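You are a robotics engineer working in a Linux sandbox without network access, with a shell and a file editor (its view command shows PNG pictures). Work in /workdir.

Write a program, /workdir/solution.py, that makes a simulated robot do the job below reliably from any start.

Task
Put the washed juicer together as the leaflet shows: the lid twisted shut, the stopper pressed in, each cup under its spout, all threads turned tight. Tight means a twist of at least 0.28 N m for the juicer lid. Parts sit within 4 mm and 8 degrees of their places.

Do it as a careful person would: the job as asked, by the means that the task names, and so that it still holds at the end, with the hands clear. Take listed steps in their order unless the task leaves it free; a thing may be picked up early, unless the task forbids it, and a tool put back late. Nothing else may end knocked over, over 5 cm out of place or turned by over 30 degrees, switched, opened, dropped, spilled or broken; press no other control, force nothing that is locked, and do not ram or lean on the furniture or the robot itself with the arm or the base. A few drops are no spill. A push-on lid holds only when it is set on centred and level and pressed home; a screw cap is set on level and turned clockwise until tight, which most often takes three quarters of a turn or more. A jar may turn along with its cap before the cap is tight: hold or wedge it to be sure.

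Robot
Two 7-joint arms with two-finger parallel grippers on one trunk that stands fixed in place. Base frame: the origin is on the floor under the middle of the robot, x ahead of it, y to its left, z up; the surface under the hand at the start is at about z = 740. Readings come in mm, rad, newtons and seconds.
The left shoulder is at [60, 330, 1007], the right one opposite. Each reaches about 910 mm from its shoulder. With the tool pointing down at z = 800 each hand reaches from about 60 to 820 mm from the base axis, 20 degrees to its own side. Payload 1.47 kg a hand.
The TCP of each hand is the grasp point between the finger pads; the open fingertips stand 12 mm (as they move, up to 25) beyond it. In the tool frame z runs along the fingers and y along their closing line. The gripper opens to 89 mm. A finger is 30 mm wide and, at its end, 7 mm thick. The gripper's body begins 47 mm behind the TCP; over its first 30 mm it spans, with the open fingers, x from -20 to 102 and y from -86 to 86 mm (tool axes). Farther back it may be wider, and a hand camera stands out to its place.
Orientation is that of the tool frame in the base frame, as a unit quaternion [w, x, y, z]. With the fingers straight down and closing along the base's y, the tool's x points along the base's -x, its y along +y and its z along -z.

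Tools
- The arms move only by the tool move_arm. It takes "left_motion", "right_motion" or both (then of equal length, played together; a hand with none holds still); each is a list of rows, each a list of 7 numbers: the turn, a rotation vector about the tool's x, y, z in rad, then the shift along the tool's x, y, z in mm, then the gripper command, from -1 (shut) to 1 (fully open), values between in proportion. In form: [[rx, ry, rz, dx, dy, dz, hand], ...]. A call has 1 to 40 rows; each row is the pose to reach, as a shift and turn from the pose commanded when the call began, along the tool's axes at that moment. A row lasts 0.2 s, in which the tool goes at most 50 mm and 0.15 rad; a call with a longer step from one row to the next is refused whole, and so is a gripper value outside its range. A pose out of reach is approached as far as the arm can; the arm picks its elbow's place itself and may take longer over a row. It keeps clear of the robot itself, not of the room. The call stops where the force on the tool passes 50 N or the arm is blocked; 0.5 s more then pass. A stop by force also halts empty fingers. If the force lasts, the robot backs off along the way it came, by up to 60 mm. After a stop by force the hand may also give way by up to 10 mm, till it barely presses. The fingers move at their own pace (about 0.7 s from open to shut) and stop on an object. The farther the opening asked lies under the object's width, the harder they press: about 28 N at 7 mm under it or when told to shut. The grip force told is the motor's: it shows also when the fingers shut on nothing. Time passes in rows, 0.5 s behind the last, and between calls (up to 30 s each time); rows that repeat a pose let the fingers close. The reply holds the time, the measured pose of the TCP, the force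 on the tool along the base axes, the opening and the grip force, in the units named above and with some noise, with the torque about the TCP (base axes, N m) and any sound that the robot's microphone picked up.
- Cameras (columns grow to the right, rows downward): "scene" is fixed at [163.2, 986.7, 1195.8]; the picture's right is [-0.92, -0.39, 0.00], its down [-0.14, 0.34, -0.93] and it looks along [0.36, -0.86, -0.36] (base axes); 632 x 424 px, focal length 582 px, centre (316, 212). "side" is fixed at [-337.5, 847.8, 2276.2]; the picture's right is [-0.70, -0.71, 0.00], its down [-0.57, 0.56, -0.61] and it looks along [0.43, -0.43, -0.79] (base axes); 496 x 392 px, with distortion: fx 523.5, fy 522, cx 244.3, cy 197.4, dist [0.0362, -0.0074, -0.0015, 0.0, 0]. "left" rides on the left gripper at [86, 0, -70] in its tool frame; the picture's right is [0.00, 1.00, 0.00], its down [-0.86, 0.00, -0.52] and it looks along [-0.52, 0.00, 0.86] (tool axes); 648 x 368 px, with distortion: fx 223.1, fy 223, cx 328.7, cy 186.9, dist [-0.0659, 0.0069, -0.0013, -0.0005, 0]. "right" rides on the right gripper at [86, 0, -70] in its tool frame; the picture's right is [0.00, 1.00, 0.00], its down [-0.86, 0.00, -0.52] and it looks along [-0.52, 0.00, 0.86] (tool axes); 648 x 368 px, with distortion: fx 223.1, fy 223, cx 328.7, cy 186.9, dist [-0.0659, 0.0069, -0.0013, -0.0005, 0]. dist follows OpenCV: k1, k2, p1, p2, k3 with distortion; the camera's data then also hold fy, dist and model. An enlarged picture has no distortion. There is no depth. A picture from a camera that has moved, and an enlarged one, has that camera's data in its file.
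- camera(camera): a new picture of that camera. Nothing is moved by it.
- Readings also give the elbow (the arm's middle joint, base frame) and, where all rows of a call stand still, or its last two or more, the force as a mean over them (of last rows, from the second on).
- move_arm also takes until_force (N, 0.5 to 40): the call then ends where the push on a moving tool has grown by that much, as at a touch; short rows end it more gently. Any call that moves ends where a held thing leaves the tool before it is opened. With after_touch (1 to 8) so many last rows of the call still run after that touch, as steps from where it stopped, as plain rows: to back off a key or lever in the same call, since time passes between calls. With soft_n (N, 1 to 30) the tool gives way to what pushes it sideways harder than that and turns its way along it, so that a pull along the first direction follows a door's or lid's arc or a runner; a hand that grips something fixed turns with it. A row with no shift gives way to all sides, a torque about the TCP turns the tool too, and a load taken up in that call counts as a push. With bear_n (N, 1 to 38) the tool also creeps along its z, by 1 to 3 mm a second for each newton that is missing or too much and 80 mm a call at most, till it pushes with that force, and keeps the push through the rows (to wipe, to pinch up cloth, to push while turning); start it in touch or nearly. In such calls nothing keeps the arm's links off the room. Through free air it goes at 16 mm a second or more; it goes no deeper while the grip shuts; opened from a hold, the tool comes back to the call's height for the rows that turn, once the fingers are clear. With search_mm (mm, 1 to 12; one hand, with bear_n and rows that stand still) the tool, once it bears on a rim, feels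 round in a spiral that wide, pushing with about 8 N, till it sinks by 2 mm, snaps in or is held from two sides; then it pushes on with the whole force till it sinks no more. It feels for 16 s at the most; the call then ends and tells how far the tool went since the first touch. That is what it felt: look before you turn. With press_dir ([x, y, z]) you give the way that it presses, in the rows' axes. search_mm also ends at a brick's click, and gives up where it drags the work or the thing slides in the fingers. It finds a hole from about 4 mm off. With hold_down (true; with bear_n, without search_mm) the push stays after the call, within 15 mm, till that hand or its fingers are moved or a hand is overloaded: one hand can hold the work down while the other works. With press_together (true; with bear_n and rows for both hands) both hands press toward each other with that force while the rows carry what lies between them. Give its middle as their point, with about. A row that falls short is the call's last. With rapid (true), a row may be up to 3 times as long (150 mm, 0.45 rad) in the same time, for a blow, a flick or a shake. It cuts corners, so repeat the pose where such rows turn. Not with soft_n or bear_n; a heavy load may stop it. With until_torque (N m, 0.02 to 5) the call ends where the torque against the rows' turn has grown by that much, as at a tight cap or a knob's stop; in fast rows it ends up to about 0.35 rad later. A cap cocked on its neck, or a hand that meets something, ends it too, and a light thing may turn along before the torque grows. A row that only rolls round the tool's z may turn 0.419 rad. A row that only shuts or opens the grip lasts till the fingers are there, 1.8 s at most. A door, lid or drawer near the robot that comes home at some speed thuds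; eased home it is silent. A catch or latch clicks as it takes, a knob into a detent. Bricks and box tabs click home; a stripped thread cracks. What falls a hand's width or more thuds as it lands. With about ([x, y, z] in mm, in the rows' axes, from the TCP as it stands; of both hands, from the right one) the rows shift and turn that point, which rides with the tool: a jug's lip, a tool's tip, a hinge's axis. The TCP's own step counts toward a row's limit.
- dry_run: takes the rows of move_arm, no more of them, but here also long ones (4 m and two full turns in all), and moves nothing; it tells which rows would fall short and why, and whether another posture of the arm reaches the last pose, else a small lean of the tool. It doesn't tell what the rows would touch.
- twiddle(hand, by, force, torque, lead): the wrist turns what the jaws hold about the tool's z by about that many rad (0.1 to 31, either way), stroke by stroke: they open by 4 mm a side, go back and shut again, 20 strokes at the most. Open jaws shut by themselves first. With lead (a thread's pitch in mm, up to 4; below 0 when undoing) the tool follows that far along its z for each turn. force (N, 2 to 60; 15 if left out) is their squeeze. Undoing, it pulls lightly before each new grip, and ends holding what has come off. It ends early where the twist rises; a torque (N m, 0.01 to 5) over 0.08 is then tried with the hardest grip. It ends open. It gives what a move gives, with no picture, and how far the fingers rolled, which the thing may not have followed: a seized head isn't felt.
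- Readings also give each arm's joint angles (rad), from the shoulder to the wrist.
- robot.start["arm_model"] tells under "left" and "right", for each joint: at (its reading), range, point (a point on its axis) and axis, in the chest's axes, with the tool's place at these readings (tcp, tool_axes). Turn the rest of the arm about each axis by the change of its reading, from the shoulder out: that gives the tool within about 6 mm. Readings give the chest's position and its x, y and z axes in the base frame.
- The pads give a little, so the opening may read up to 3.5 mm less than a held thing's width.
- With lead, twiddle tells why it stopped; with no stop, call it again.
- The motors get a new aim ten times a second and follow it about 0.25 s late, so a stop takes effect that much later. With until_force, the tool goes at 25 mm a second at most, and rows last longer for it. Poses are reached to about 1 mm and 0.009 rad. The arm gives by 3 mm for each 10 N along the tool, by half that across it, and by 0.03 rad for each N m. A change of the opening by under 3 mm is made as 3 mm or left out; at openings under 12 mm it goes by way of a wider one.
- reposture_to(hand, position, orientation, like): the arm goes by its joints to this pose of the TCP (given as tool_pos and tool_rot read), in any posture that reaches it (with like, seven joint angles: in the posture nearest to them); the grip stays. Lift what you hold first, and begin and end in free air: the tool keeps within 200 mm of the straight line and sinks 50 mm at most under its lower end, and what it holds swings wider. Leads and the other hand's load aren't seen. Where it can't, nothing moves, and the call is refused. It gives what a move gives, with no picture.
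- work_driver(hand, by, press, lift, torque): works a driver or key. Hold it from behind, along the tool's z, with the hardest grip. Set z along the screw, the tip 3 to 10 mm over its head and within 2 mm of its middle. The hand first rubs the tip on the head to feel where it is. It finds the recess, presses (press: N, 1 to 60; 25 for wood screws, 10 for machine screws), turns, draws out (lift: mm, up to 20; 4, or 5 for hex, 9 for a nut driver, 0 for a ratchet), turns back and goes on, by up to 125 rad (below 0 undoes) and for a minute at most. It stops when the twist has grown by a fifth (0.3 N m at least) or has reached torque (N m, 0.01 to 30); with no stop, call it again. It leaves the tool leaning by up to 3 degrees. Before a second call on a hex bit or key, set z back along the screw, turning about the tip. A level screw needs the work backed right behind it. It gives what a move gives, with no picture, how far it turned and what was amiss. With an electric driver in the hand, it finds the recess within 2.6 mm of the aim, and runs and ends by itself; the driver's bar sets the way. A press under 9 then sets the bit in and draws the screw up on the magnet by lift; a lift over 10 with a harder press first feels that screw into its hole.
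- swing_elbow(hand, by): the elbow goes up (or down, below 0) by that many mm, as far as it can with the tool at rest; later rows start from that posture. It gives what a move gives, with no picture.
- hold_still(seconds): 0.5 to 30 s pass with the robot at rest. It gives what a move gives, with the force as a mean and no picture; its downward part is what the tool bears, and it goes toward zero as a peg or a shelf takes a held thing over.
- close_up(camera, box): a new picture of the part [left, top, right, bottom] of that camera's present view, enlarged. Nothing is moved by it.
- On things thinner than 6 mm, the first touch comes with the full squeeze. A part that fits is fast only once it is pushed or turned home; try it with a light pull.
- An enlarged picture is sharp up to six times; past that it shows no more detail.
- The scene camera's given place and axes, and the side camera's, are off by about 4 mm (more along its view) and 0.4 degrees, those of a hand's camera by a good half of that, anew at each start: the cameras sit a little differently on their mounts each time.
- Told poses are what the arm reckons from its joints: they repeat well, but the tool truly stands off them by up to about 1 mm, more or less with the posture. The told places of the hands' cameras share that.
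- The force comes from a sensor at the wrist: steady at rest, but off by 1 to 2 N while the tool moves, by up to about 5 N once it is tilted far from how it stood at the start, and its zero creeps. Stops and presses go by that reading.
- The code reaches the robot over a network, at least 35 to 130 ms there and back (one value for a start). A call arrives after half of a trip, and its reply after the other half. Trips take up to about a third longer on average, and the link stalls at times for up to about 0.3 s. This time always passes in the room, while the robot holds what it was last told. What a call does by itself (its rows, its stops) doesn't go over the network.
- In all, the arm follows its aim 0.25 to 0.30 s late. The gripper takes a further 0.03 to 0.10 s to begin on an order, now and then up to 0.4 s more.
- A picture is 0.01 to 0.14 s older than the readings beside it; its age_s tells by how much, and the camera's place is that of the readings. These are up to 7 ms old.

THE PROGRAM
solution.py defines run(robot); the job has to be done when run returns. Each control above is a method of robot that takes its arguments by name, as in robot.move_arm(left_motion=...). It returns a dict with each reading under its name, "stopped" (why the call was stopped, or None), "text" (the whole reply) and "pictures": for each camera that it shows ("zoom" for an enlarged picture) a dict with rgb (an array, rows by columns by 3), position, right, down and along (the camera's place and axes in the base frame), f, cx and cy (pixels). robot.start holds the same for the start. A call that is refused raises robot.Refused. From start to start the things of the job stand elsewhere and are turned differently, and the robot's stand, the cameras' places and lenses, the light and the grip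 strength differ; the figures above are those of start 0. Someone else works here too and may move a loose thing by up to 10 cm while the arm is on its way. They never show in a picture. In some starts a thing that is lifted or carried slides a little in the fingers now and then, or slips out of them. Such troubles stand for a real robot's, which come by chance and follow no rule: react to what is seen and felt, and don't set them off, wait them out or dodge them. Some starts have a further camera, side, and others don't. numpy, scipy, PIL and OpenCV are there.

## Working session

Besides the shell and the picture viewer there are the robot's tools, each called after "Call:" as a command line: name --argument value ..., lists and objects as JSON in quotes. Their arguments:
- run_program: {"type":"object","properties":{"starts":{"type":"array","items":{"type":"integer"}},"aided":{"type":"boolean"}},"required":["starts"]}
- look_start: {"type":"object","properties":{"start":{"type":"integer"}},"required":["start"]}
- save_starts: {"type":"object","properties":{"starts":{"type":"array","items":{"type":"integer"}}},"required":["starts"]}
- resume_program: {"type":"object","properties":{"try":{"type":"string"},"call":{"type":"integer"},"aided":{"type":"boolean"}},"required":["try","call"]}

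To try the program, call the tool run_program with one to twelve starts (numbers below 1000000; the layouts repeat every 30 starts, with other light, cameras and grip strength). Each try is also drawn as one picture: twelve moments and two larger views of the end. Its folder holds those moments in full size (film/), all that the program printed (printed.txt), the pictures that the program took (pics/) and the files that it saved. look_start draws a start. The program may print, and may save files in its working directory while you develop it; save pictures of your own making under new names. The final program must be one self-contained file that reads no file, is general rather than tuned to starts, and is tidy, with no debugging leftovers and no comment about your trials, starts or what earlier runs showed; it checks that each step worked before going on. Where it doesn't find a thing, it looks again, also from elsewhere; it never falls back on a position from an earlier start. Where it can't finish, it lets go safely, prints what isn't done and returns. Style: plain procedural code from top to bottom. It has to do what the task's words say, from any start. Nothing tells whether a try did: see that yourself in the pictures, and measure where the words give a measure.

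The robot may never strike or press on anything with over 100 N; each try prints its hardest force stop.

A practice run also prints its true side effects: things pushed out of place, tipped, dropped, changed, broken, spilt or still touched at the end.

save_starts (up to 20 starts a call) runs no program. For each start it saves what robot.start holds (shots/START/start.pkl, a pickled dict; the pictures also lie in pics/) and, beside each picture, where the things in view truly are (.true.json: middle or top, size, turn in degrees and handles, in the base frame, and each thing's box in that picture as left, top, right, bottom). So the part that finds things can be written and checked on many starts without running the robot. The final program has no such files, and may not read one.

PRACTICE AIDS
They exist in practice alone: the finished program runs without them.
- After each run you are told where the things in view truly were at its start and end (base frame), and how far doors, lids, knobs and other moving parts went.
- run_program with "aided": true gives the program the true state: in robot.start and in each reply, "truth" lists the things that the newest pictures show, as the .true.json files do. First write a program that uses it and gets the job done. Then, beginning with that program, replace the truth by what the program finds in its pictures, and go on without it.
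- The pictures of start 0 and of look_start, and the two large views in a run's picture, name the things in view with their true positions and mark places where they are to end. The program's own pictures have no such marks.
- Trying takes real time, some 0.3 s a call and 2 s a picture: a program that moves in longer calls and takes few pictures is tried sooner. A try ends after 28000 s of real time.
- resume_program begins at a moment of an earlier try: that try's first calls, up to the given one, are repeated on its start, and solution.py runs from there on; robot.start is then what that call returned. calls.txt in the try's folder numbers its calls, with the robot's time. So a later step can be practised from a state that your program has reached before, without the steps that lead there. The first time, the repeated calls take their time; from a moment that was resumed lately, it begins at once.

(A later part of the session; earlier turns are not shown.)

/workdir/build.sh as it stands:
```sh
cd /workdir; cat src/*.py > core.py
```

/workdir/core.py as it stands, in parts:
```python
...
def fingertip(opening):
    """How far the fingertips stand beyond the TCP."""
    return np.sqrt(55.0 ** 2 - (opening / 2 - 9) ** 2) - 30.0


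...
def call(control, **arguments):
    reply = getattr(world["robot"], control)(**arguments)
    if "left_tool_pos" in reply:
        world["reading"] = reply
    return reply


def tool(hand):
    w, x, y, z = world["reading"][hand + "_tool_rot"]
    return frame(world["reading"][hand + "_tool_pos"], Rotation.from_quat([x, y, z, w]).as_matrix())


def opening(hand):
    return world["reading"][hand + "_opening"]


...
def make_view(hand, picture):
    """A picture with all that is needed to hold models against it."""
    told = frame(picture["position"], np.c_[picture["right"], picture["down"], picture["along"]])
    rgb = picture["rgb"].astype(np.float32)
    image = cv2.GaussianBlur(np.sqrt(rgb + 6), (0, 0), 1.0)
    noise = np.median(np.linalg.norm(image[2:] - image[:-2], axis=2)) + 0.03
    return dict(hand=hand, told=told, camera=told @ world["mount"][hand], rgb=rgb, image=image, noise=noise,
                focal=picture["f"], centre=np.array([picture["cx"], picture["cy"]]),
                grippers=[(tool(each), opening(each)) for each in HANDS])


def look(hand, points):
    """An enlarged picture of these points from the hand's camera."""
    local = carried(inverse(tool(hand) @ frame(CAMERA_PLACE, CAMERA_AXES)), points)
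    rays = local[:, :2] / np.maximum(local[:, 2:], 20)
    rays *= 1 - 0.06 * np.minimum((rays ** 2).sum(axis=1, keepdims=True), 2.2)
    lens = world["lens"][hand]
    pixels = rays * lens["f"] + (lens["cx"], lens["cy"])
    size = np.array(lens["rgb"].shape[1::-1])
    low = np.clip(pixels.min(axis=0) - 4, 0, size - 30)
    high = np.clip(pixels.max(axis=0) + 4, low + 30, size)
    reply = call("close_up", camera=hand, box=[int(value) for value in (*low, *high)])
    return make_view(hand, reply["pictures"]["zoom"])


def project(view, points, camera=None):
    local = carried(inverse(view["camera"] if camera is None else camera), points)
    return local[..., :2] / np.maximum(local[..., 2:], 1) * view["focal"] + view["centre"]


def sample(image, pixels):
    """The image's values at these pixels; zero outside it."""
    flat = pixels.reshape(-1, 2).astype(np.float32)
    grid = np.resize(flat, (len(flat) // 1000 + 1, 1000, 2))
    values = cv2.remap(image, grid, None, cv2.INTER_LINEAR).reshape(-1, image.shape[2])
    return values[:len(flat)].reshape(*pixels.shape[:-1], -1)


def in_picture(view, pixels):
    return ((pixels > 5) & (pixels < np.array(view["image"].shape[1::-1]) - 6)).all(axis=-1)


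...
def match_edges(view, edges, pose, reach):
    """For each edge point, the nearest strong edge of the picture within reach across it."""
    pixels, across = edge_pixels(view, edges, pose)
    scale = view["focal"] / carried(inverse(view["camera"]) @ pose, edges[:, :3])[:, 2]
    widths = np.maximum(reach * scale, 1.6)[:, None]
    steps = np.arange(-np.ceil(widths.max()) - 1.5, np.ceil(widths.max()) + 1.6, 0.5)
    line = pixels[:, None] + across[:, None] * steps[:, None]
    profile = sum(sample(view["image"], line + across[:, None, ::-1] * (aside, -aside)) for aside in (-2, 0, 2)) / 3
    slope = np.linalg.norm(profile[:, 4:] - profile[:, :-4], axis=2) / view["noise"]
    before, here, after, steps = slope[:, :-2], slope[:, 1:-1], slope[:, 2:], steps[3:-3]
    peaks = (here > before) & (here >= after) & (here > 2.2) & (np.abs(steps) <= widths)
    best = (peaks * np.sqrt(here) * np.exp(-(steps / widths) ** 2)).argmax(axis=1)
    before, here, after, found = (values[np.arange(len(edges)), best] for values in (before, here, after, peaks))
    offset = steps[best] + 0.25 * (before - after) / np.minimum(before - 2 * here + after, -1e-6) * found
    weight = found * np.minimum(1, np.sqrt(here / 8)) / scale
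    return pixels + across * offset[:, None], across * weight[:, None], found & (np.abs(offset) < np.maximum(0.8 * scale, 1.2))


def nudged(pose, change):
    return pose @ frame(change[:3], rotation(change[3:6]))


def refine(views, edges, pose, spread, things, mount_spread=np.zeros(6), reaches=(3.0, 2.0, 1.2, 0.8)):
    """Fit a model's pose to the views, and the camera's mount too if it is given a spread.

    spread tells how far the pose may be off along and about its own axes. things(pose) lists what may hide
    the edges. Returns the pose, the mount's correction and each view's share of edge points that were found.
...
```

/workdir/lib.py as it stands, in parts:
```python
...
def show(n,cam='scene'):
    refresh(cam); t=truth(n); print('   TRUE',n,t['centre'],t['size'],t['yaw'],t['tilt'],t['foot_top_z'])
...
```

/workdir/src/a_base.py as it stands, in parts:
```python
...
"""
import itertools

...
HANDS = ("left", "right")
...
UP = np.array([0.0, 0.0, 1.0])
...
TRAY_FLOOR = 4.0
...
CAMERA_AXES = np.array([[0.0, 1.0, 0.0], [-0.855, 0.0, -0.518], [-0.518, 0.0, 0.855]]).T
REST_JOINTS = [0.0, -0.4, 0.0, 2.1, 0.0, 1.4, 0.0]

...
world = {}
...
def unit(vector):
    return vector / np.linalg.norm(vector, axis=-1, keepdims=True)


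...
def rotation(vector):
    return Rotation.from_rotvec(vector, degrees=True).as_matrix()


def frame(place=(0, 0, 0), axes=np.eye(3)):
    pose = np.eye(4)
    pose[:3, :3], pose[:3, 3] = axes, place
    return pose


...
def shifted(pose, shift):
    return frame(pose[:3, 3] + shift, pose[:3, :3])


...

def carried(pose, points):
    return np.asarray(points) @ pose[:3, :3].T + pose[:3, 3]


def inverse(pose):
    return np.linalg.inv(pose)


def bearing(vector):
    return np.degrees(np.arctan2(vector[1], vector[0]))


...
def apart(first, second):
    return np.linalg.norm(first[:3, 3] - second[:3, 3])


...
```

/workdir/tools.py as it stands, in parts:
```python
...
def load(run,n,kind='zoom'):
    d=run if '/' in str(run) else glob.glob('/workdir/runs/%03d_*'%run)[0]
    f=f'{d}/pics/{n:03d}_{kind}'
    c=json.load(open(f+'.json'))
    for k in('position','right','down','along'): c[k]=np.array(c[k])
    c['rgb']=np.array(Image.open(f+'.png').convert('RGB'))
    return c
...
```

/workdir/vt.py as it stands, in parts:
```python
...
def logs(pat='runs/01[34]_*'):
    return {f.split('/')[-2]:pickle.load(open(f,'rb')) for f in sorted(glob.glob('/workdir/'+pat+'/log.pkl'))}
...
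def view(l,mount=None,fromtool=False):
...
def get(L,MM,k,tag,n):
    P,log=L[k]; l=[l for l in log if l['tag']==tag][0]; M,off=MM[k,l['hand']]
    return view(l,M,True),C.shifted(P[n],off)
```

View /workdir/m.png

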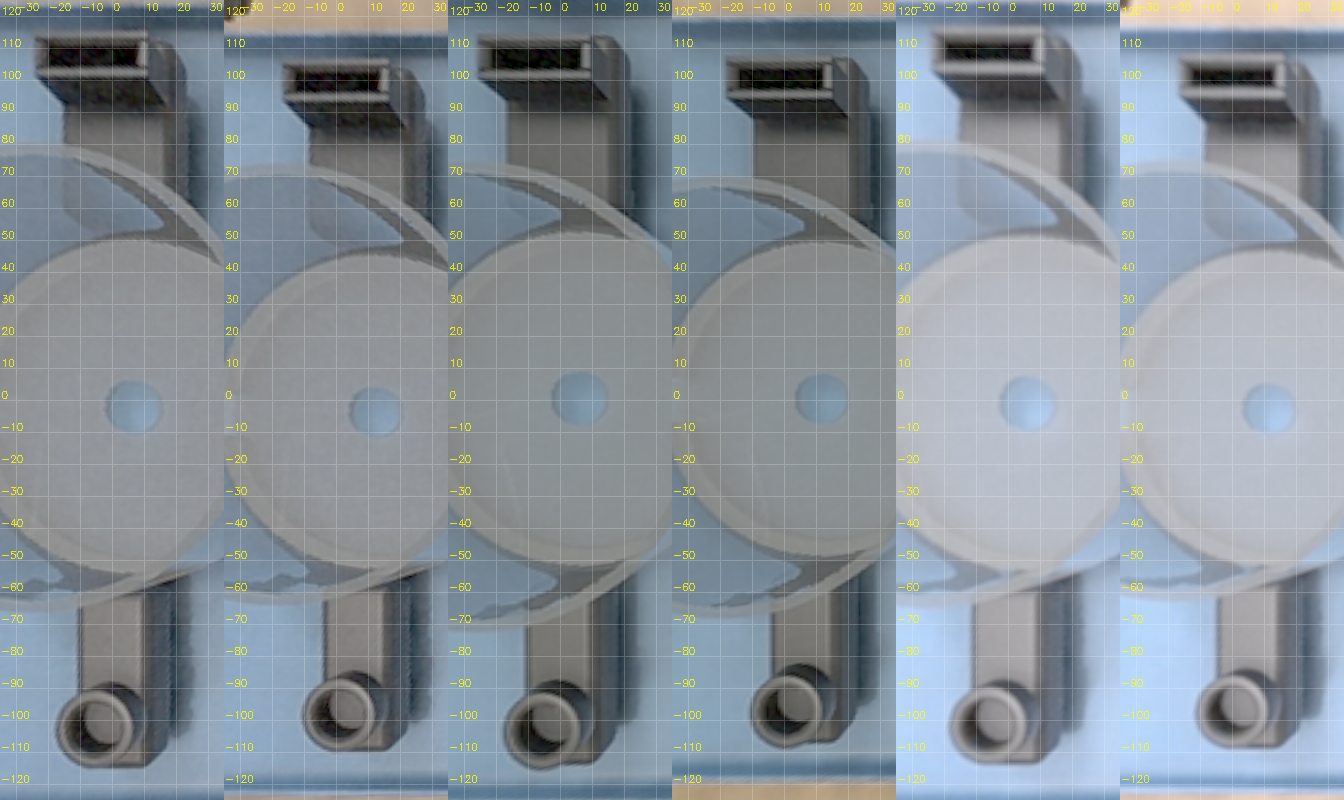

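View /workdir/m2.png

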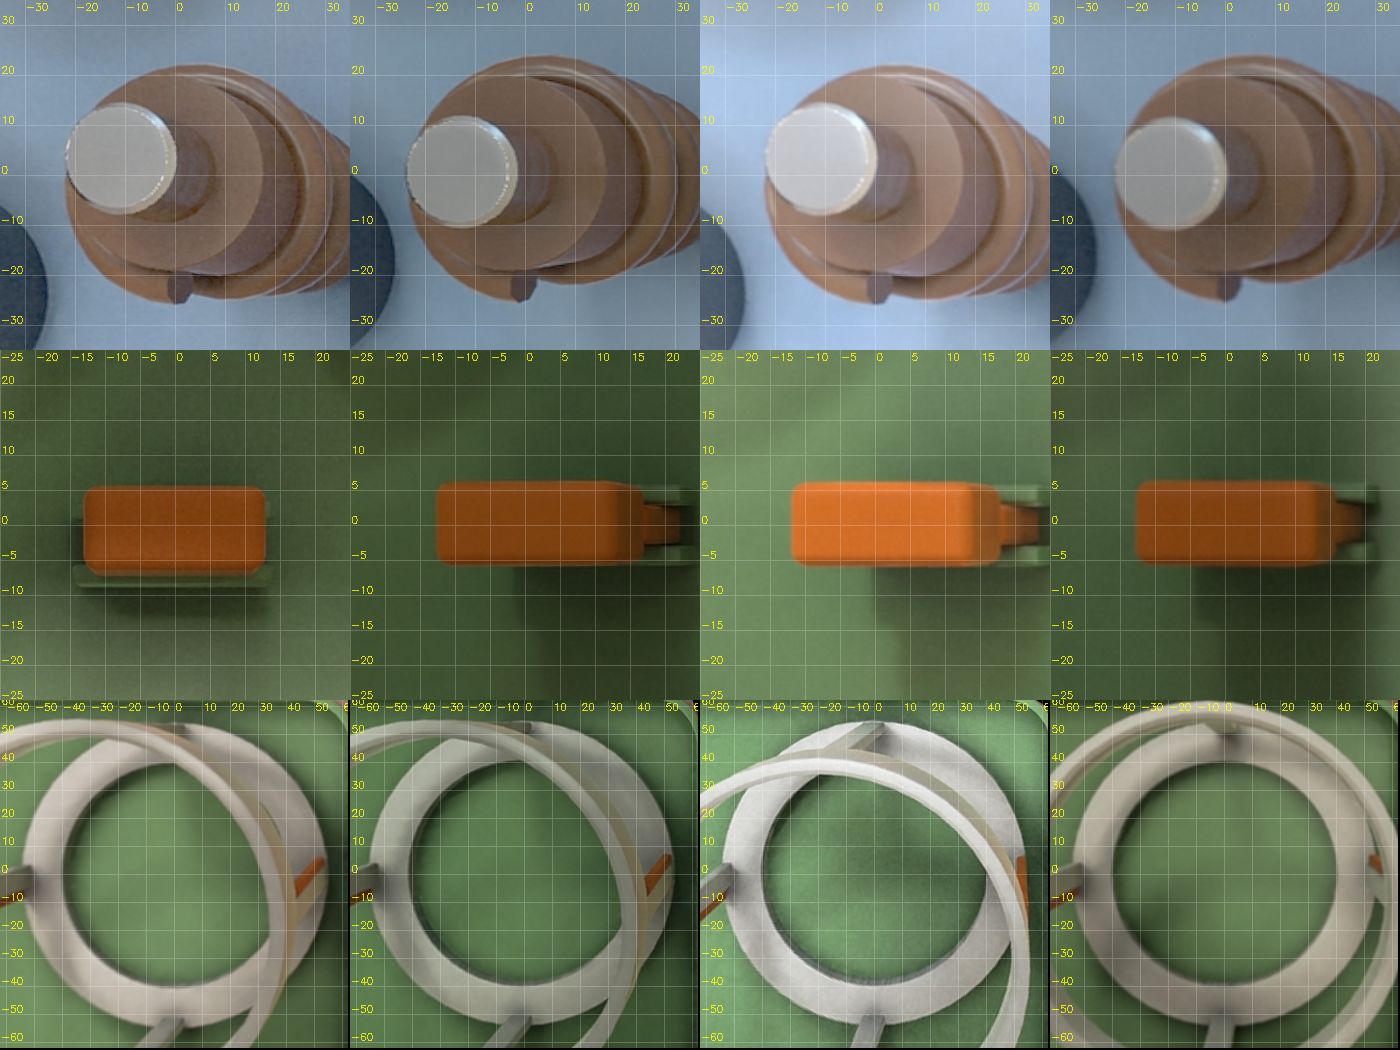

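```bash
cd /workdir; cat > src/b_parts.py <<'E'
# ---------------------------------------------------------------- the parts

def path(corners, facing=0, spacing=2.5):
    """Edge points along a chain of corners, as rows of place, tangent and the side they are seen from.

    With facing 1 an anticlockwise chain counts only where its outside faces the camera, with -1 only elsewhere.
    """
    rows = []
    for start, end in itertools.pairwise(np.array(corners, float)):
        count, along = max(1, round(np.linalg.norm(end - start) / spacing)), unit(end - start)
        rows += [(*(start + (end - start) * (k + 0.5) / count), *along, *(facing * np.cross(along, UP)))
                 for k in range(count)]
    return np.array(rows)


def outline(corners, z, facing=0, spacing=2.5):
    return path([(*corner, z) for corner in (*corners, corners[0])], facing, spacing)


def arc(radius, angles, x=0.0, y=0.0):
    return np.c_[x + radius * np.cos(np.radians(angles)), y + radius * np.sin(np.radians(angles))]


def ring(radius, z, facing=0, x=0.0, y=0.0):
    count = int(np.clip(radius * 2, 32, 90))
    return outline(arc(radius / np.cos(np.pi / count), np.arange(count) * 360 / count, x, y), z, facing, 100)


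def oblong(half_x, half_y, x=0.0, y=0.0):
    return np.array([(1, 1), (-1, 1), (-1, -1), (1, -1)]) * (half_x, half_y) + (x, y)


def tube(inner, outer, bottom, top, x=0.0, y=0.0):
    return (x, y, inner, outer, bottom, top)


def spots(radius, z, count=8, x=0.0, y=0.0):
    return np.c_[arc(radius, np.arange(count) * 360 / count, x, y), np.full(count, z)]


QUARTER = np.linspace(0, 90, 6)
PLATE = np.vstack([arc(32, QUARTER, 34, 113), arc(32, QUARTER + 90, -34, 113),
                   arc(50, QUARTER + 180, -16, -95), arc(50, QUARTER + 270, 16, -95)])
THREAD = np.arange(0, 361, 6)
CUP = dict(body=[tube(27, 29, 0, 100)], rings=[(26.5, 100, 0), (29, 99.5, -1), (29, 0.5, 1)], flanks=[(29, 4, 96)],
           entry=14, grip=dict(width=58, low=62, gap=14))

# body: tubes that fill the part; opaque: those that hide things, if not all do.
# rings (radius, z, facing), flanks (radius, bottom, top) and lines: the edges that pictures show.
# paint: a colour and places where it shows. seat: the part's place on the motor; entry: where it starts to go in.
PARTS = {
    "motor": dict(
        body=[tube(0, 61, 10, 105), tube(0, 57, 105, 125), tube(0, 49, 125, 131), tube(0, 5, 131, 170)],
        rings=[(50, 130, -1), (50, 125, 1), (58, 124.5, 0)], symmetry=360,
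        lines=[outline(PLATE, 9.5, -1, 5), outline(PLATE, 0, 1, 5), outline(arc(5.3, np.arange(6) * 60), 170, 0, 1.3)],
        paint=[("red", spots(57, 122)), ("black", spots(35, 131)), ("orange", [(-54, 0, 131)])]),
    "black cup": dict(CUP, seat=(0, 105, 10), paint=[("black", np.r_[spots(12, 100), spots(22, 100)])]),
    "white cup": dict(CUP, seat=(0, -105, 10), paint=[("grey", np.r_[spots(20, 100), spots(27.7, 100)])]),
    "bowl": dict(
        body=[tube(55, 58, 0, 66), tube(0, 17, 10, 24, y=72), tube(0, 17, 10, 24, y=-72),
              tube(0, 15, 10, 36, y=100), tube(0, 12, 10, 36, y=-100)],
        opaque=[tube(10, 55, 0, 7), tube(0, 14, 10, 23, y=72), tube(0, 10, 10, 23, y=-72),
                tube(0, 11, 10, 35, y=-100), *(tube(0, 5, 10, 35, x, 100) for x in (-10, 0, 10))],
        rings=[(58, 8, 0), (58, 66, 0), (55, 66, 0), (9, 12, 0)],
        lines=[ring(11.5, 36, -1, y=-100), ring(7.5, 36, 0, y=-100), outline(oblong(16.5, 6, y=100), 36, -1, 2),
               outline(oblong(13.5, 3.5, y=100), 36, 0, 2),
               *(path([(side * half, y - side * 14, 24), (side * half, y + side * 14, 24)], -1, 2)
                 for half, y in ((16, 76), (11, -76)) for side in (1, -1))],
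        paint=[("black", np.r_[spots(8, 24, 4, y=82), spots(6, 24, 4, y=-80)])],
        seat=(0, 0, 125), entry=170, symmetry=360,
        grip=dict(wall=56.5, width=4, low=42, gap=16, tilts=(0,), headings=(-30, -15, 0, 15, 30))),
    "seal": dict(
        body=[tube(7.5, 16, 0, 9)], rings=[(7.5, 9, 0), (16, 9, 0)], paint=[("orange", spots(12, 9))],
        seat=(0, 0, 137), entry=170, grip=dict(width=32, low=1, gap=12)),
    "stopper": dict(
        body=[tube(0, 7, 0, 9), tube(0, 11, 9, 26)], rings=[(11, 24.5, -1), (11, 9.5, 1)], flanks=[(11, 11, 23)],
        paint=[("orange", np.r_[spots(3, 26, 4), spots(8, 26)])],
        seat=(0, -100, 152), entry=161, held_down=True, grip=dict(width=22, low=12, gap=12)),
    "gate": dict(
        body=[tube(0, 6, 20, 36, x=x) for x in (-7, 0, 7)],
        lines=[outline(oblong(13, 6), 35, -1, 1.3), outline(oblong(13, 6), 21, 1, 1.3)],
        paint=[("orange", [(*corner, 36) for corner in (*oblong(10, 3), *oblong(3, 3))])],
        seat=(0, 100, 149), entry=161, symmetry=180, held_down=True,
        grip=dict(width=12, across=26, low=22, gap=12, headings=(0, 90, 180, 270))),
    "cage": dict(
        body=[tube(50, 54, 55, 65), tube(41, 54, 0, 4)], rings=[(54, 65, 0), (50, 65, 0), (54, 4, 0), (40, 4, 0)],
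        lines=[path([(x, y, 10), (x, y, 50)], 0, 4) for x, y in (*oblong(51, 3.5), *oblong(3.5, 51))],
        paint=[("white", np.r_[spots(52, 65), spots(47, 4)])],
        seat=(0, 0, 137), entry=191, symmetry=180,
        grip=dict(wall=52, width=5, low=55.5, gap=14,
                  headings=(30, 45, 60, 120, 135, 150, 210, 225, 240, 300, 315, 330))),
    "strainer": dict(
        body=[tube(46, 48, 48, 76), tube(40, 44, 30, 48), tube(35, 39, 15, 30), tube(31, 34, 0, 15)],
        rings=[(46, 76, 0), (48.5, 76, -1), (46, 47, -1), (48.5, 46, 1), (28.5, 5, 0)],
        paint=[("amber", spots(47, 70, 12))],
        seat=(0, 0, 137), entry=202, grip=dict(wall=46.5, width=4, low=66.5, gap=14)),
    "auger": dict(
        body=[tube(0, 24, 8, 62), tube(0, 19, 0, 66), tube(0, 10, 66, 81)], opaque=[tube(0, 19, 0, 66), tube(0, 10, 66, 80)],
        rings=[(10, 80.3, 0), (19, 66, 0)],
        lines=[path(np.c_[arc(25, -90 - THREAD), 62 - THREAD * 17 / 360]), path([(0, -19, 64), (0, -25, 63)], 0, 0.6)],
        paint=[("brown", spots(16, 66, 12))],
        seat=(0, 0, 146), entry=170, symmetry=360, grip=dict(width=20, low=67.5, gap=14)),
    "lid": dict(
        body=[tube(0, 61.5, 0, 53), tube(18.5, 22, 53, 108)], opaque=[tube(24, 59, 49, 52)],
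        rings=[(62, 51.5, 0), (19, 107.5, 0), (22, 107.5, 0), (62, 12, 1), (61.5, 0, 1), (22, 53, 1)], flanks=[(22, 58, 104)],
        paint=[("grey", np.r_[spots(36, 53), spots(52, 53)])],
        seat=(0, 0, 181), entry=191, grip=dict(width=44, low=58, gap=14)),
    "hopper": dict(
        body=[tube(18.5, 26.5, 0, 21), tube(28, 37, 21, 31), tube(38, 48, 31, 42)],
        opaque=[tube(20, 26, 0, 17), tube(28, 34, 17, 25), tube(35, 41, 25, 32), tube(42, 47, 32, 39)],
        rings=[(49.5, 41, 0), (24, 18, 0), (19, 18, 0)], paint=[("black", np.r_[spots(30, 24), spots(43, 37)])],
        seat=(0, 0, 273), entry=289, grip=dict(funnel=(48, 41), width=4, gap=16, tilts=(45,))),
    "pusher": dict(
        body=[tube(0, 17, 0, 56), tube(0, 22, 56, 60), tube(0, 13, 60, 90)],
        rings=[(22, 59.5, -1), (22, 57, 1), (13, 88.5, 0), (17, 1, 1)], flanks=[(13, 63, 86), (17.2, 3, 54)],
        paint=[("red", np.r_[spots(7, 92, 4), spots(18, 60)])],
        seat=(0, 0, 238), entry=295, grip=dict(width=26, low=65, gap=12)),
}
ORDER = list(PARTS)[1:]


def height_of(name):
    return max(piece[5] for piece in PARTS[name]["body"])


def radius_of(name):
    return max(np.hypot(piece[0], piece[1]) + piece[3] for piece in PARTS[name]["body"])


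@functools.cache
def edges_of(name):
    return np.vstack([ring(*each) for each in PARTS[name].get("rings", [])] + PARTS[name].get("lines", []))


@functools.cache
def hull_of(name):
    """Points on the outside of a part."""
    return np.vstack([spots(outer, z, 24, x, y) for x, y, _, outer, *ends in PARTS[name]["body"] for z in ends])


def seat_of(name):
    return world["poses"]["motor"] @ frame(PARTS[name]["seat"])


def pose_of(name):
    """Where a part is; fitted parts ride on the motor."""
    if name in world["fitted"]:
        return world["poses"]["motor"] @ world["fitted"][name]
    return world["poses"][name]


def columns(without=()):
    """The things around as rows of x, y, inner radius, outer radius and top."""
    rows = []
    for name in set(world["poses"]) - set(without):
        for x, y, inner, outer, _, top in PARTS[name]["body"]:
            place = carried(pose_of(name), (x, y, top))
            rows.append((place[0], place[1], inner, outer, place[2]))
    return np.array(rows).reshape(-1, 5)


E
sed -i 's/^import itertools/import functools\nimport itertools/; /least_squares/d' src/a_base.py; python --version; sh build.sh; cat > t6.py <<'E'
from vt import *
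L=logs(); MM=pickle.load(open('mounts.pkl','rb'))
def f(rgb): l=np.log(rgb+6); return np.stack([l[...,0]-l[...,1],l[...,2]-l[...,1],l.mean(-1)],-1)
D={}
for k,(P,log) in L.items():
    W={}
    for h in C.HANDS:
        px=np.vstack([l['pic']['rgb'][::4,::4].reshape(-1,3) for l in log if l['tag']=='survey' and l['hand']==h]).astype(float)
        F=f(px); w=F[(F[:,0]-F[:,1]>0.4)&(F[:,0]<0.7)]; W[h]=np.median(w,0); print(k,h,W[h],round(len(w)/len(F),2))
    for l in log:
        M,off=MM[k,l['hand']]; v=view(l,M,True)
        for n in C.PARTS:
            if l['tag'] not in('survey','look '+n): continue
            for c,p in C.PARTS[n]['paint']:
                u=C.project(v,C.carried(C.shifted(P[n],off),p)); ok=C.in_picture(v,u)
                if ok.all(): D.setdefault((c,n),[]).append(f(C.sample(v['rgb'],u))-W[l['hand']])
for k in sorted(D):
    a=np.vstack(D[k]); print(k,len(D[k]),np.percentile(a,[15,50,85],axis=0).T.round(2).tolist())
E
python t6.py
```

```text
Python 3.13.15
013_start18 left [ 0.1  -0.31  4.5 ] 0.05
013_start18 right [ 0.3  -0.42  4.57] 0.5
013_start9 left [ 0.29 -0.35  4.82] 0.42
013_start9 right [ 0.31 -0.42  4.58] 0.58
014_start22 left [ 0.28 -0.42  4.57] 0.42
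014_start22 right [ 0.23 -0.46  4.39] 0.51
014_start28 left [ 0.28 -0.37  4.6 ] 0.36
014_start28 right [ 0.29 -0.46  4.39] 0.43
014_start8 left [ 0.28 -0.32  5.12] 0.38
014_start8 right [ 0.26 -0.36  4.82] 0.49
('amber', 'strainer') 10 [[0.06, 0.13, 0.22], [-0.74, -0.46, -0.24], [-1.08, -0.6, -0.18]]
('black', 'black cup') 12 [[-0.37, -0.29, -0.24], [0.32, 0.39, 0.46], [-2.74, -2.41, -0.91]]
('black', 'bowl') 13 [[-0.33, -0.28, -0.25], [0.33, 0.36, 0.41], [-1.12, -0.81, -0.56]]
('black', 'hopper') 12 [[-0.33, -0.26, -0.21], [0.3, 0.37, 0.43], [-1.68, -1.39, -1.13]]
('black', 'motor') 6 [[-0.28, -0.26, -0.24], [0.32, 0.34, 0.36], [-0.95, -0.8, -0.57]]
('brown', 'auger') 14 [[-0.13, -0.02, 0.09], [0.09, 0.19, 0.27], [-1.05, -0.61, -0.28]]
('grey', 'lid') 12 [[-0.4, -0.36, -0.31], [0.4, 0.45, 0.5], [-0.44, -0.19, -0.08]]
('grey', 'white cup') 12 [[-0.28, -0.25, -0.23], [0.25, 0.31, 0.34], [-0.63, 0.01, 0.57]]
('orange', 'gate') 14 [[0.34, 0.41, 0.45], [-0.83, -0.57, -0.4], [-0.72, -0.33, -0.03]]
('orange', 'motor') 8 [[0.25, 0.38, 0.41], [-0.74, -0.7, -0.59], [-0.21, -0.18, -0.17]]
('orange', 'seal') 19 [[0.37, 0.41, 0.45], [-0.81, -0.58, -0.43], [-0.39, -0.13, -0.04]]
('orange', 'stopper') 14 [[0.36, 0.4, 0.44], [-0.74, -0.56, -0.41], [-0.4, -0.16, -0.05]]
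('red', 'motor') 4 [[0.43, 0.74, 0.87], [0.09, 0.23, 0.3], [-0.84, -0.72, -0.46]]
('red', 'pusher') 13 [[0.58, 0.79, 0.96], [0.22, 0.28, 0.35], [-1.12, -0.77, -0.49]]
('white', 'cage') 10 [[-0.27, -0.25, -0.24], [0.28, 0.32, 0.34], [0.15, 0.51, 0.66]]
```

```bash
cd /workdir; python - <<'E'
import re
s=open('src/a_base.py').read()
s=s.replace('''REST_JOINTS =''','''# Colours next to the worktop's: log red/green, log blue/green and log brightness, then the spread of each.
COLOURS = {"black": (-0.28, 0.37, -1.5, 0.13, 0.15, 0.9), "grey": (-0.31, 0.38, 0.0, 0.13, 0.15, 0.6),
           "white": (-0.25, 0.32, 0.45, 0.13, 0.15, 0.5), "orange": (0.41, -0.57, -0.25, 0.15, 0.3, 0.65),
           "amber": (0.13, -0.46, -0.6, 0.14, 0.3, 0.6), "brown": (0.0, 0.19, -0.7, 0.15, 0.15, 0.6),
           "red": (0.78, 0.26, -0.75, 0.3, 0.2, 0.65)}
RANDOM = np.random.default_rng(0)
REST_JOINTS =''')
s=s.replace('''def carried(pose, points):''','''def nudged(pose, change):
    """The pose shifted along and turned about its own axes; several changes give several poses."""
    step = np.zeros((*change.shape[:-1], 4, 4))
    step[..., :3, :3], step[..., :3, 3], step[..., 3, 3] = rotation(change[..., 3:]), change[..., :3], 1
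    return pose @ step


def carried(pose, points):''')
open('src/a_base.py','w').write(s)
E
cat > src/e_see.py <<'E'
# ---------------------------------------------------------------- seeing
# A model is a dict of part names and their poses in one frame.

def make_view(hand, picture):
    """A picture with all that is needed to hold models against it."""
    image = cv2.GaussianBlur(np.sqrt(picture["rgb"].astype(np.float32) + 6), (0, 0), 1.0)
    red, green, blue = 2 * np.log(image).transpose(2, 0, 1)
    return dict(hand=hand, camera=tool(hand) @ world["mount"][hand], image=image, fields={},
                colours=np.dstack([red - green, blue - green, (red + green + blue) / 3]),
                noise=np.median(np.linalg.norm(image[2:] - image[:-2], axis=2)) + 0.03,
                focal=picture["f"], centre=np.array([picture["cx"], picture["cy"]]),
                grippers=[(tool(each), opening(each)) for each in HANDS])


def look(hand, points):
    """An enlarged picture of these points from the hand's camera."""
    local = carried(inverse(tool(hand) @ world["mount"][hand]), points)
    rays = local[:, :2] / np.maximum(local[:, 2:], 20)
    rays *= 1 - 0.06 * np.minimum((rays ** 2).sum(axis=1, keepdims=True), 2.2)
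    lens = world["lens"][hand]
    pixels = rays * lens["f"] + (lens["cx"], lens["cy"])
    size = np.array(lens["rgb"].shape[1::-1])
    low = np.clip(pixels.min(axis=0) - 4, 0, size - 30)
    high = np.clip(pixels.max(axis=0) + 4, low + 30, size)
    reply = call("close_up", camera=hand, box=[int(value) for value in (*low, *high)])
    return make_view(hand, reply["pictures"]["zoom"])


def worktop_colour(views):
    """The colour of the worktop, the warmest large surface; it stands in for a white balance."""
    colours = np.vstack([view["colours"][::4, ::4].reshape(-1, 3) for view in views])
    by_warmth = colours[np.argsort(colours[:, 0] - colours[:, 1])]
    return np.median(by_warmth[int(0.65 * len(colours)):int(0.88 * len(colours))], axis=0)


def project(view, points, poses=np.eye(4), tangents=None):
    """The pixels of a model's points at one or many poses; with tangents also the directions across them."""
    into = (inverse(view["camera"]) @ poses).astype(np.float32)
    axes = np.swapaxes(into[..., :3, :3], -1, -2)
    local = np.asarray(points, np.float32) @ axes + into[..., None, :3, 3]
    rays = local[..., :2] / np.maximum(local[..., 2:], 1)
    pixels = rays * np.float32(view["focal"]) + view["centre"].astype(np.float32)
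    if tangents is None:
        return pixels
    along = tangents.astype(np.float32) @ axes
    along = unit(along[..., :2] - rays * along[..., 2:] + 1e-6)
    return pixels, along[..., ::-1] * np.float32((1, -1))


def sample(image, pixels):
    """The image's values at these pixels; zero outside it."""
    flat = pixels.reshape(-1, 2).astype(np.float32)
    grid = np.resize(flat, (len(flat) // 1000 + 1, 1000, 2))
    values = cv2.remap(image, grid, None, cv2.INTER_LINEAR).reshape(-1, image.shape[2])
    return values[:len(flat)].reshape(*pixels.shape[:-1], image.shape[2])


def in_picture(view, pixels):
    return ((pixels > 5) & (pixels < np.array(view["image"].shape[1::-1]) - 6)).all(axis=-1)


def unhidden(view, points, things):
    """Which points the camera sees past the grippers and past these things, a model in the base frame."""
    eye = view["camera"][:3, 3]
    shown = in_picture(view, project(view, points))
    steps = np.minimum(np.arange(1.5, 260, 2.0), np.linalg.norm(eye - points[shown], axis=1, keepdims=True))
    rays = points[shown, None] + unit(eye - points[shown])[:, None] * steps[..., None]
    blocked = np.zeros(rays.shape[:2], bool)
    for pose, width in view["grippers"]:
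        x, y, z = (carried(inverse(pose), rays) - (0, 0, fingertip(width))).transpose(2, 0, 1)
        blocked |= (abs(x) < 17) & (abs(y) > width / 2 - 1) & (abs(y) < width / 2 + 10 - z / 4) & (z < 1) & (z > -50)
        blocked |= (abs(x) < 24) & (abs(y) < 60 + 0.36 * width) & (z < -47) & (z > -300)
    for name, pose in things.items():
        local = carried(inverse(pose), rays)
        for x, y, inner, outer, bottom, top in PARTS[name].get("opaque", PARTS[name]["body"]):
            level = (local[..., 2] > bottom) & (local[..., 2] < top - 0.3)
            away = np.hypot(local[level, 0] - x, local[level, 1] - y)
            blocked[level] |= (away >= inner) & (away < outer - 0.3)
    shown[shown] = ~blocked.any(axis=1)
    return shown


def flank_edges(eye, radius, bottom, top):
    """The two lines along which an upright cylinder stands out as seen from the eye."""
    spread = np.degrees(np.arccos(radius / max(np.hypot(*eye[:2]), radius)))
    corners = arc(radius, bearing(eye) + np.array([spread, -spread])) if spread > 45 else []
    return [path([(*corner, bottom), (*corner, top)], 0, 3) for corner in corners]


def features(view, model, pose, others):
    """What shows of a model in a view, in the model's frame: edge points, and painted spots with their colours."""
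    things = {**others, **{name: pose @ place for name, place in model.items()}}
    edges, paints = [], []
    for name, place in model.items():
        eye = carried(inverse(pose @ place), view["camera"][:3, 3])
        own = np.vstack([edges_of(name), *(edge for each in PARTS[name].get("flanks", []) for edge in flank_edges(eye, *each))])
        own = own[np.sum(own[:, 6:] * (eye - own[:, :3]), axis=1) >= 0]
        edges.append(np.c_[carried(place, own[:, :3]), own[:, 3:6] @ place[:3, :3].T])
        paints += [(*point, *COLOURS[colour]) for colour, points in PARTS[name]["paint"] for point in carried(place, points)]
    return [rows[unhidden(view, carried(pose, rows[:, :3]), things)] for rows in (np.vstack(edges), np.array(paints))]


def edge_field(view, blur):
    """The direction of the picture's edges at twice its angle, as vectors that are short where there is none."""
    blur = max(0.6, round(blur * 2) / 2)
    if blur not in view["fields"]:
        dy, dx = np.gradient(view["image"], axis=(0, 1))
        xx, yy, xy = (cv2.GaussianBlur((a * b).sum(axis=2), (0, 0), blur) for a, b in ((dx, dx), (dy, dy), (dx, dy)))
        field = np.dstack([xx - yy, 2 * xy]) / (xx + yy + 2 * view["noise"] ** 2 + (xx + yy).mean() * 0.3)[..., None]
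        view["fields"][blur] = field.astype(np.float32)
    return view["fields"][blur]


def likeness(view, edges, paints, poses, grain):
    """How well the edges and the colours of a view agree with a model at each pose: two values from 0 to 1."""
    shape = colour = np.zeros(len(poses))
    if len(edges):
        distance = np.linalg.norm(carried(poses[len(poses) // 2], edges[:, :3].mean(axis=0)) - view["camera"][:3, 3])
        pixels, across = project(view, edges[:, :3], poses, edges[:, 3:6])
        found = sample(edge_field(view, 0.5 * grain * view["focal"] / distance), pixels)
        x, y = across[..., 0], across[..., 1]
        shape = (found[..., 0] * (x * x - y * y) + found[..., 1] * 2 * x * y).mean(axis=1)
    if len(paints):
        off = sample(view["colours"], project(view, paints[:, :3], poses)) - world["worktop"][view["hand"]] - paints[:, 3:6]
        colour = np.exp(-0.5 * ((off / paints[:, 6:]) ** 2).sum(axis=2)).mean(axis=1)
    return shape, colour


def match_edges(view, edges, pose, reach):
    """For each edge point, the nearest strong edge of the picture within reach across it."""
    pixels, across = project(view, edges[:, :3], pose, edges[:, 3:6])
    scale = view["focal"] / carried(inverse(view["camera"]) @ pose, edges[:, :3])[:, 2]
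    widths = np.maximum(reach * scale, 1.6)[:, None]
    steps = np.arange(-np.ceil(widths.max()) - 1.5, np.ceil(widths.max()) + 1.6, 0.5)
    line = pixels[:, None] + across[:, None] * steps[:, None]
    profile = sum(sample(view["image"], line + across[:, None, ::-1] * (aside, -aside)) for aside in (-2, 0, 2)) / 3
    slope = np.linalg.norm(profile[:, 4:] - profile[:, :-4], axis=2) / view["noise"]
    before, here, after, steps = slope[:, :-2], slope[:, 1:-1], slope[:, 2:], steps[3:-3]
    peaks = (here > before) & (here >= after) & (here > 1.8) & (np.abs(steps) <= widths)
    best = (peaks * np.sqrt(here) * np.exp(-(steps / widths) ** 2)).argmax(axis=1)
    before, here, after, found = (values[np.arange(len(edges)), best] for values in (before, here, after, peaks))
    offset = steps[best] + 0.25 * (before - after) / np.minimum(before - 2 * here + after, -1e-6) * found
    weight = found * np.minimum(1, np.sqrt(here / 8)) / scale
    return pixels + across * offset[:, None], across * weight[:, None]


def refine(views, shown, pose, spread, change, reaches, mount_spread=np.zeros(6)):
    """Draw a model's edges onto those of the pictures; with a spread for it the camera's mount gives way too.

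    The pose may be off by about spread along and about its own axes. Returns its change and the mount's.
    """
    spreads = np.r_[spread, mount_spread]
    values = np.r_[change, np.zeros(6)] / np.maximum(spreads, 1e-9)

    def seen_with(trial):
        return [dict(view, camera=nudged(view["camera"], (trial * spreads)[6:])) for view in views]

    def misses(trial, matches):
        moved = nudged(pose, (trial * spreads)[:6])
        return np.concatenate([np.sum((project(view, edges[:, :3], moved) - aim) * across, axis=1)
                               for view, edges, (aim, across) in zip(seen_with(trial), shown, matches)])

    for reach in reaches:
        matches = [match_edges(view, edges, nudged(pose, (values * spreads)[:6]), reach)
                   for view, edges in zip(seen_with(values), shown)]
        miss = misses(values, matches)
        slopes = np.array([(misses(values + 0.02 * axis, matches) - miss) / 0.02 if size else 0 * miss
                           for axis, size in zip(np.eye(12), spreads)])
        step = np.zeros(12)
        for _ in range(4):
            weighted = slopes / (1 + ((miss + step @ slopes) / (0.3 * reach)) ** 2)
            step = -np.linalg.solve(weighted @ slopes.T + np.eye(12), weighted @ miss + values)
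        values = values + step
    return (values * spreads)[:6], (values * spreads)[6:]


def fit(views, model, pose, spread, others, tries=3000):
    """The pose within about the spread at which a model suits the views best, and how well it does."""
    spread = np.array(spread, float)
    shown = [features(view, model, pose, others) for view in views]
    changes, width = np.zeros((1, 6)), 1.0
    for grain, kept in ((max(1.5, spread[:3].max() / 4), 40), (1.5, 10), (0.8, 1)):
        parents = np.resize(changes, (tries, 6))
        changes = np.vstack([changes, parents + RANDOM.normal(size=(tries, 6)) * spread * width])
        poses = nudged(pose, changes)
        scores = np.mean([np.dot((1, 0.3), likeness(view, edges[::len(edges) // 150 + 1], paints, poses, grain))
                          for view, (edges, paints) in zip(views, shown)], axis=0)
        scores -= 0.004 * ((changes / np.maximum(spread, 1e-9)) ** 2).sum(axis=1)
        changes, width, tries = changes[np.argsort(-scores)[:kept]], width / 3.5, tries * 2 // 3
    shown = [features(view, model, nudged(pose, changes[0]), others) for view in views]
    if min(len(edges) for edges, _ in shown) < 12:
        return pose, 0.0
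    change, _ = refine(views, [edges for edges, _ in shown], pose, spread, changes[0], (1.5, 1.2, 0.9, 0.9))
    pose = nudged(pose, change)
    marks = [(likeness(view, edges, paints, pose[None], 0.8), len(paints)) for view, (edges, paints) in zip(views, shown)]
    return pose, min(shape[0] * min(1.0, 0.3 + 1.6 * colour[0] + (count < 3)) for (shape, colour), count in marks)


def alone(name):
    return {name: np.eye(4)}


def stack():
    """The motor with all that is fitted on it."""
    return {"motor": np.eye(4), **world["fitted"]}


def scene(without=()):
    return {name: pose_of(name) for name in world["poses"] if name not in without}


def hunt(views, name, others):
    """Search whole views for a part that stands somewhere on the worktop; its likeliest poses with their marks."""
    part = PARTS[name]
    rounds = np.vstack([ring(*each) for each in part.get("rings", []) if each[2] <= 0] or [np.zeros((0, 9))])
    paints = np.array([(*point, *COLOURS[colour]) for colour, points in part["paint"] for point in points])
    floor = world["table"] + (0 if name == "motor" else TRAY_FLOOR)
    places = np.stack(np.meshgrid(np.arange(200, 900, 3.0), np.arange(-700, 700, 3.0), floor), -1).reshape(-1, 3)
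    peaks = []
    for view in views:
        within = places[in_picture(view, project(view, places + UP * height_of(name)))]
        poses = nudged(np.eye(4), np.c_[within, 0 * within])
        scores = np.dot((1, 0.4), likeness(view, rounds[::len(rounds) // 50 + 1], paints, poses, 3.0))
        for _ in range(5 if len(within) else 0):
            best = scores.argmax()
            peaks.append((scores[best], poses[best], view))
            scores[np.linalg.norm(within - within[best], axis=1) < 14] = -1
    found = []
    for _, pose, view in sorted(peaks, key=lambda peak: -peak[0])[:7]:
        if "symmetry" in part:
            changes = RANDOM.normal(size=(3000, 6)) * (2, 2, 0, 0, 0, 0)
            changes[:, 5] = (np.arange(3000) / 3000 - 0.5) * part["symmetry"]
            edges, poses = edges_of(name), nudged(pose, changes)
            pose = poses[np.dot((1, 0.3), likeness(view, edges[::len(edges) // 150 + 1], paints, poses, 2.0)).argmax()]
        found.append(fit([view], alone(name), pose, (2, 2, 2, 0, 0, 2 * ("symmetry" in part)), others, 200))
    return sorted(found, key=lambda each: -each[1])


E
sh build.sh; cat > vt.py <<'E'
import pickle,glob,numpy as np,cv2,tools,core as C,time
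from PIL import Image
np.set_printoptions(precision=2,suppress=True,linewidth=190)
def logs(pat='runs/01[34]_*'):
    return {f.split('/')[-2]:pickle.load(open(f,'rb')) for f in sorted(glob.glob('/workdir/'+pat+'/log.pkl'))}
from scipy.spatial.transform import Rotation as Rot
NOM=C.frame(C.CAMERA_PLACE,C.CAMERA_AXES)
def view(l,mount=None,fromtool=True):
    C.world['mount']={l['hand']:NOM if mount is None else NOM@mount}
    r={}
    for h in C.HANDS:
        T=l['tool'][h]; x,y,z,w=Rot.from_matrix(T[:3,:3]).as_quat(); r[h+'_tool_pos']=T[:3,3]; r[h+'_tool_rot']=[w,x,y,z]; r[h+'_opening']=l['opening'][h]
    C.world['reading']=r
    v=C.make_view(l['hand'],l['pic']); v['rgb']=l['pic']['rgb'].astype(np.float32)
    return v
def six(T): return np.r_[T[:3,3],Rot.from_matrix(T[:3,:3]).as_rotvec(degrees=True)]
def overlay(v,model,pose,others={},gain=1.5,txt=None):
    rgb=v['rgb'] if 'rgb' in v else np.clip(v['image']**2-6,0,255)
    im=np.clip(255*(rgb/255.)**(1/gain),0,255).astype(np.uint8).copy()
    e,p=C.features(v,model,pose,others)
    if len(e):
        aim,w=C.match_edges(v,e,pose,0.8); ok=np.abs(w).sum(1)>0
        for u,o in zip(C.project(v,e[:,:3],pose),ok):
            a,b=int(round(u[0])),int(round(u[1])); im[b:b+2,a:a+2]=(0,255,0) if o else (255,0,255)
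    if txt: cv2.putText(im,txt,(3,14),0,0.5,(255,255,0),1)
    return im
def setup(log):
    C.world['table']=740.
    C.world['worktop']={h:C.worktop_colour([view(l) for l in log if l['tag']=='survey' and l['hand']==h]) for h in C.HANDS}
def rectv(v,T,z,xr,yr,s,gain=1.8,step=10,cyl=None):
    xs=np.arange(xr[0],xr[1],1/s); ys=np.arange(yr[1],yr[0],-1/s)
    X,Y=np.meshgrid(xs,ys)
    if cyl: P=np.dstack([cyl*np.cos(X/cyl),cyl*np.sin(X/cyl),Y])
    else: P=np.dstack([X,Y,0*X+z])
    im=C.sample(v['rgb'],C.project(v,P,T))
    im=np.clip(255*(im/255)**(1/gain),0,255).astype(np.uint8).copy(); ov=im.copy()
    for x in range(int(np.ceil(xr[0]/step))*step,int(xr[1]),step):
        a=int(round((x-xr[0])*s)); cv2.line(ov,(a,0),(a,len(ys)),(255,255,255),1); cv2.putText(im,str(x),(a+1,10),0,0.33,(255,255,0),1)
    for y in range(int(np.ceil(yr[0]/step))*step,int(yr[1]),step):
        b=int(round((yr[1]-y)*s)); cv2.line(ov,(0,b),(len(xs),b),(255,255,255),1); cv2.putText(im,str(y),(1,b-2),0,0.33,(255,255,0),1)
    return cv2.addWeighted(im,0.8,ov,0.2,0)
def get(L,MM,k,tag,n):
    P,log=L[k]; l=[l for l in log if l['tag']==tag][0]; M,off=MM[k,l['hand']]
    return view(l,M,True),C.shifted(P[n],off)
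E
cat > t1.py <<'E'
from vt import *
L=logs()
for k,(P,log) in L.items():
    setup(log); print(k,C.world['worktop'])
    vs=[view(l) for l in log if l['tag']=='survey']; t=time.time()
    for n in C.PARTS:
        t0=time.time(); f=C.hunt(vs,n,{})
        good=[x for x in f if C.apart(x[0],P[n])<10]; bad=[x for x in f if C.apart(x[0],P[n])>=10]
        print(f'  {n:10s}',six(C.inverse(P[n])@f[0][0])[[0,1,2,5]].round(1),'good %.2f'%(good[0][1] if good else 0),'bad %.2f'%(bad[0][1] if bad else 0), min(P,key=lambda m:C.apart(P[m],bad[0][0])) if bad else '','%.1fs'%(time.time()-t0))
E
python t1.py
```

```text
013_start18 {'left': array([ 0.08, -0.26,  4.6 ], dtype=float32), 'right': array([ 0.3 , -0.43,  4.58], dtype=float32)}
  motor      [-1.7 -0.4 -1.5  0.5] good 0.82 bad 0.44 motor 1.3s
  black cup  [  -8.7 -634.4   -1.6    0. ] good 0.94 bad 0.95 white cup 0.9s
  white cup  [-6.7 -1.4 -1.6  0. ] good 0.95 bad 0.58 black cup 0.8s
  bowl       [-1.3  1.7 -1.3 -0.3] good 0.62 bad 0.30 black cup 1.5s
  seal       [-7.4 -1.5 -0.7  0. ] good 0.92 bad 0.42 stopper 0.9s
  stopper    [-8.2 -1.9  0.3  0. ] good 0.87 bad 0.72 seal 0.9s
  gate       [-7.6 -1.1 -0.2  0.1] good 0.69 bad 0.37 seal 0.6s
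  cage       [-6.4 -1.  -4.4 -0.6] good 0.82 bad 0.50 cage 1.4s
  strainer   [-7.3 -1.6 -0.4  0. ] good 0.71 bad 0.58 cage 1.0s
  auger      [-1.9  0.9 -0.7  1. ] good 0.80 bad 0.21 pusher 1.1s
  lid        [-1.9  2.  -0.7  0. ] good 0.55 bad 0.22 cage 0.8s
  hopper     [-7.  -0.5 -1.2  0. ] good 0.85 bad 0.50 hopper 1.1s
  pusher     [-7.  -1.3 -1.   0. ] good 0.75 bad 0.24 auger 0.8s
013_start9 {'left': array([ 0.29, -0.36,  4.83], dtype=float32), 'right': array([ 0.31, -0.43,  4.56], dtype=float32)}
  motor      [ 1.8  0.8 -0.9  0.1] good 0.85 bad 0.55 motor 1.4s
  black cup  [  -3.1 -631.4   -0.2    0. ] good 0.81 bad 0.93 white cup 0.8s
  white cup  [-0.9  1.9  0.4  0. ] good 0.93 bad 0.50 black cup 0.8s
  bowl       [ 1.8  1.1 -0.6 -0.1] good 0.58 bad 0.16 motor 1.4s
  seal       [-1.1  1.9 -0.8  0. ] good 0.92 bad 0.29 stopper 0.9s
  stopper    [-1.3  1.9 -0.3  0. ] good 0.90 bad 0.66 seal 0.9s
  gate       [-1.2  1.6 -0.3 -1.6] good 0.79 bad 0.57 motor 0.6s
  cage       [-1.   2.  -1.  -0.9] good 0.83 bad 0.13 hopper 1.5s
  strainer   [-0.3  0.7 -3.7  0. ] good 0.78 bad 0.65 hopper 1.0s
  auger      [ 1.   0.7 -0.6 -0.5] good 0.84 bad 0.28 motor 1.1s
  lid        [ 1.   1.1 -1.3  0. ] good 0.54 bad 0.24 bowl 0.8s
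  hopper     [-1.1  2.3 -0.   0. ] good 0.79 bad 0.36 bowl 1.0s
  pusher     [-0.7  1.7 -0.2  0. ] good 0.67 bad 0.24 auger 0.8s
014_start22 {'left': array([ 0.28, -0.42,  4.59], dtype=float32), 'right': array([ 0.23, -0.46,  4.4 ], dtype=float32)}
  motor      [ 4.7  2.3 -0.2  0.4] good 0.87 bad 0.47 motor 1.5s
  black cup  [  -1.9 -635.1    0.2    0. ] good 0.82 bad 0.88 white cup 0.9s
  white cup  [ 0.1 -2.1  0.2  0. ] good 0.88 bad 0.37 black cup 0.8s
  bowl       [ 3.5  4.5 -1.   0.3] good 0.62 bad 0.36 motor 1.6s
  seal       [5.4 4.1 0.6 0. ] good 0.92 bad 0.31 stopper 0.9s
  stopper    [ 0.1 -3.3  0.3  0. ] good 0.84 bad 0.73 seal 0.8s
  gate       [-0.  -1.8 -0.5 -3.2] good 0.67 bad 0.38 seal 0.5s
  cage       [ 0.2 -1.7 -2.6 89.6] good 0.85 bad 0.15 strainer 1.5s
  strainer   [ 0.5 -2.1 -3.4  0. ] good 0.87 bad 0.56 cage 1.1s
  auger      [ 3.2  2.9 -0.3 -0. ] good 0.80 bad 0.30 motor 1.1s
  lid        [ 133.1 -400.8   -0.2    0. ] good 0.41 bad 0.41 motor 0.9s
  hopper     [-0.6 -1.2 -0.5  0. ] good 0.42 bad 0.39 seal 1.2s
  pusher     [ 0.2 -2.1 -0.4  0. ] good 0.66 bad 0.19 auger 0.8s
014_start28 {'left': array([ 0.27, -0.35,  4.64], dtype=float32), 'right': array([ 0.29, -0.45,  4.43], dtype=float32)}
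  motor      [ 3.  -1.5 -2.6 -0.3] good 0.82 bad 0.23 hopper 1.3s
  black cup  [  -2.4 -630.6    0.3    0. ] good 0.84 bad 0.97 white cup 0.7s
  white cup  [-0.3  2.4  0.4  0. ] good 0.97 bad 0.58 black cup 0.8s
  bowl       [ 3.9  1.5 -0.9 -0.4] good 0.60 bad 0.30 white cup 1.5s
  seal       [ 1.5  2.9 -0.5  0. ] good 0.92 bad 0.32 stopper 0.9s
  stopper    [ 0.8  2.1 -0.   0. ] good 0.81 bad 0.74 seal 0.9s
  gate       [ 0.6  2.3 -0.3 -0.3] good 0.70 bad 0.29 seal 0.6s
  cage       [  0.9   1.3   0.8 -89.9] good 0.84 bad 0.16 hopper 1.7s
  strainer   [ 2.4  1.  -2.8  0. ] good 0.77 bad 0.53 cage 1.1s
  auger      [ 3.1  0.9 -1.1  1.8] good 0.76 bad 0.19 pusher 1.2s
  lid        [ 2.9 -0.3  1.4  0. ] good 0.67 bad 0.27 cage 0.9s
  hopper     [ 1.   4.3 -0.8  0. ] good 0.87 bad 0.38 seal 1.2s
  pusher     [ 0.1  1.1 -0.3  0. ] good 0.76 bad 0.18 auger 0.8s
014_start8 {'left': array([ 0.27, -0.32,  5.16], dtype=float32), 'right': array([ 0.27, -0.36,  4.82], dtype=float32)}
  motor      [ 0.4  1.6 -2.6  0.5] good 0.85 bad 0.38 motor 1.4s
  black cup  [   4.1 -635.     2.3    1. ] good 0.81 bad 0.84 white cup 0.9s
  white cup  [-1.   1.   2.4  0. ] good 0.90 bad 0.35 black cup 0.9s
  bowl       [ 0.9  1.3 -1.8 -0.5] good 0.63 bad 0.27 motor 1.6s
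  seal       [ 0.3  2.7 -0.1  0. ] good 0.89 bad 0.29 stopper 0.8s
  stopper    [0.  1.6 0.3 0. ] good 0.86 bad 0.68 seal 0.9s
  gate       [-0.6  1.5  0.   0. ] good 0.73 bad 0.31 seal 0.7s
  cage       [0.6 1.1 2.6 1.1] good 0.83 bad 0.14 strainer 1.6s
  strainer   [ 1.1  0.4 -1.   0. ] good 0.83 bad 0.54 hopper 1.0s
  auger      [ 1.   1.1 -1.  -1.4] good 0.77 bad 0.33 bowl 1.2s
  lid        [1.7 0.1 0.8 1. ] good 0.60 bad 0.32 lid 1.0s
  hopper     [-1.1  3.5  0.4  0. ] good 0.85 bad 0.31 bowl 1.2s
  pusher     [-0.5  0.7  0.2  0. ] good 0.68 bad 0.21 auger 0.8s
```

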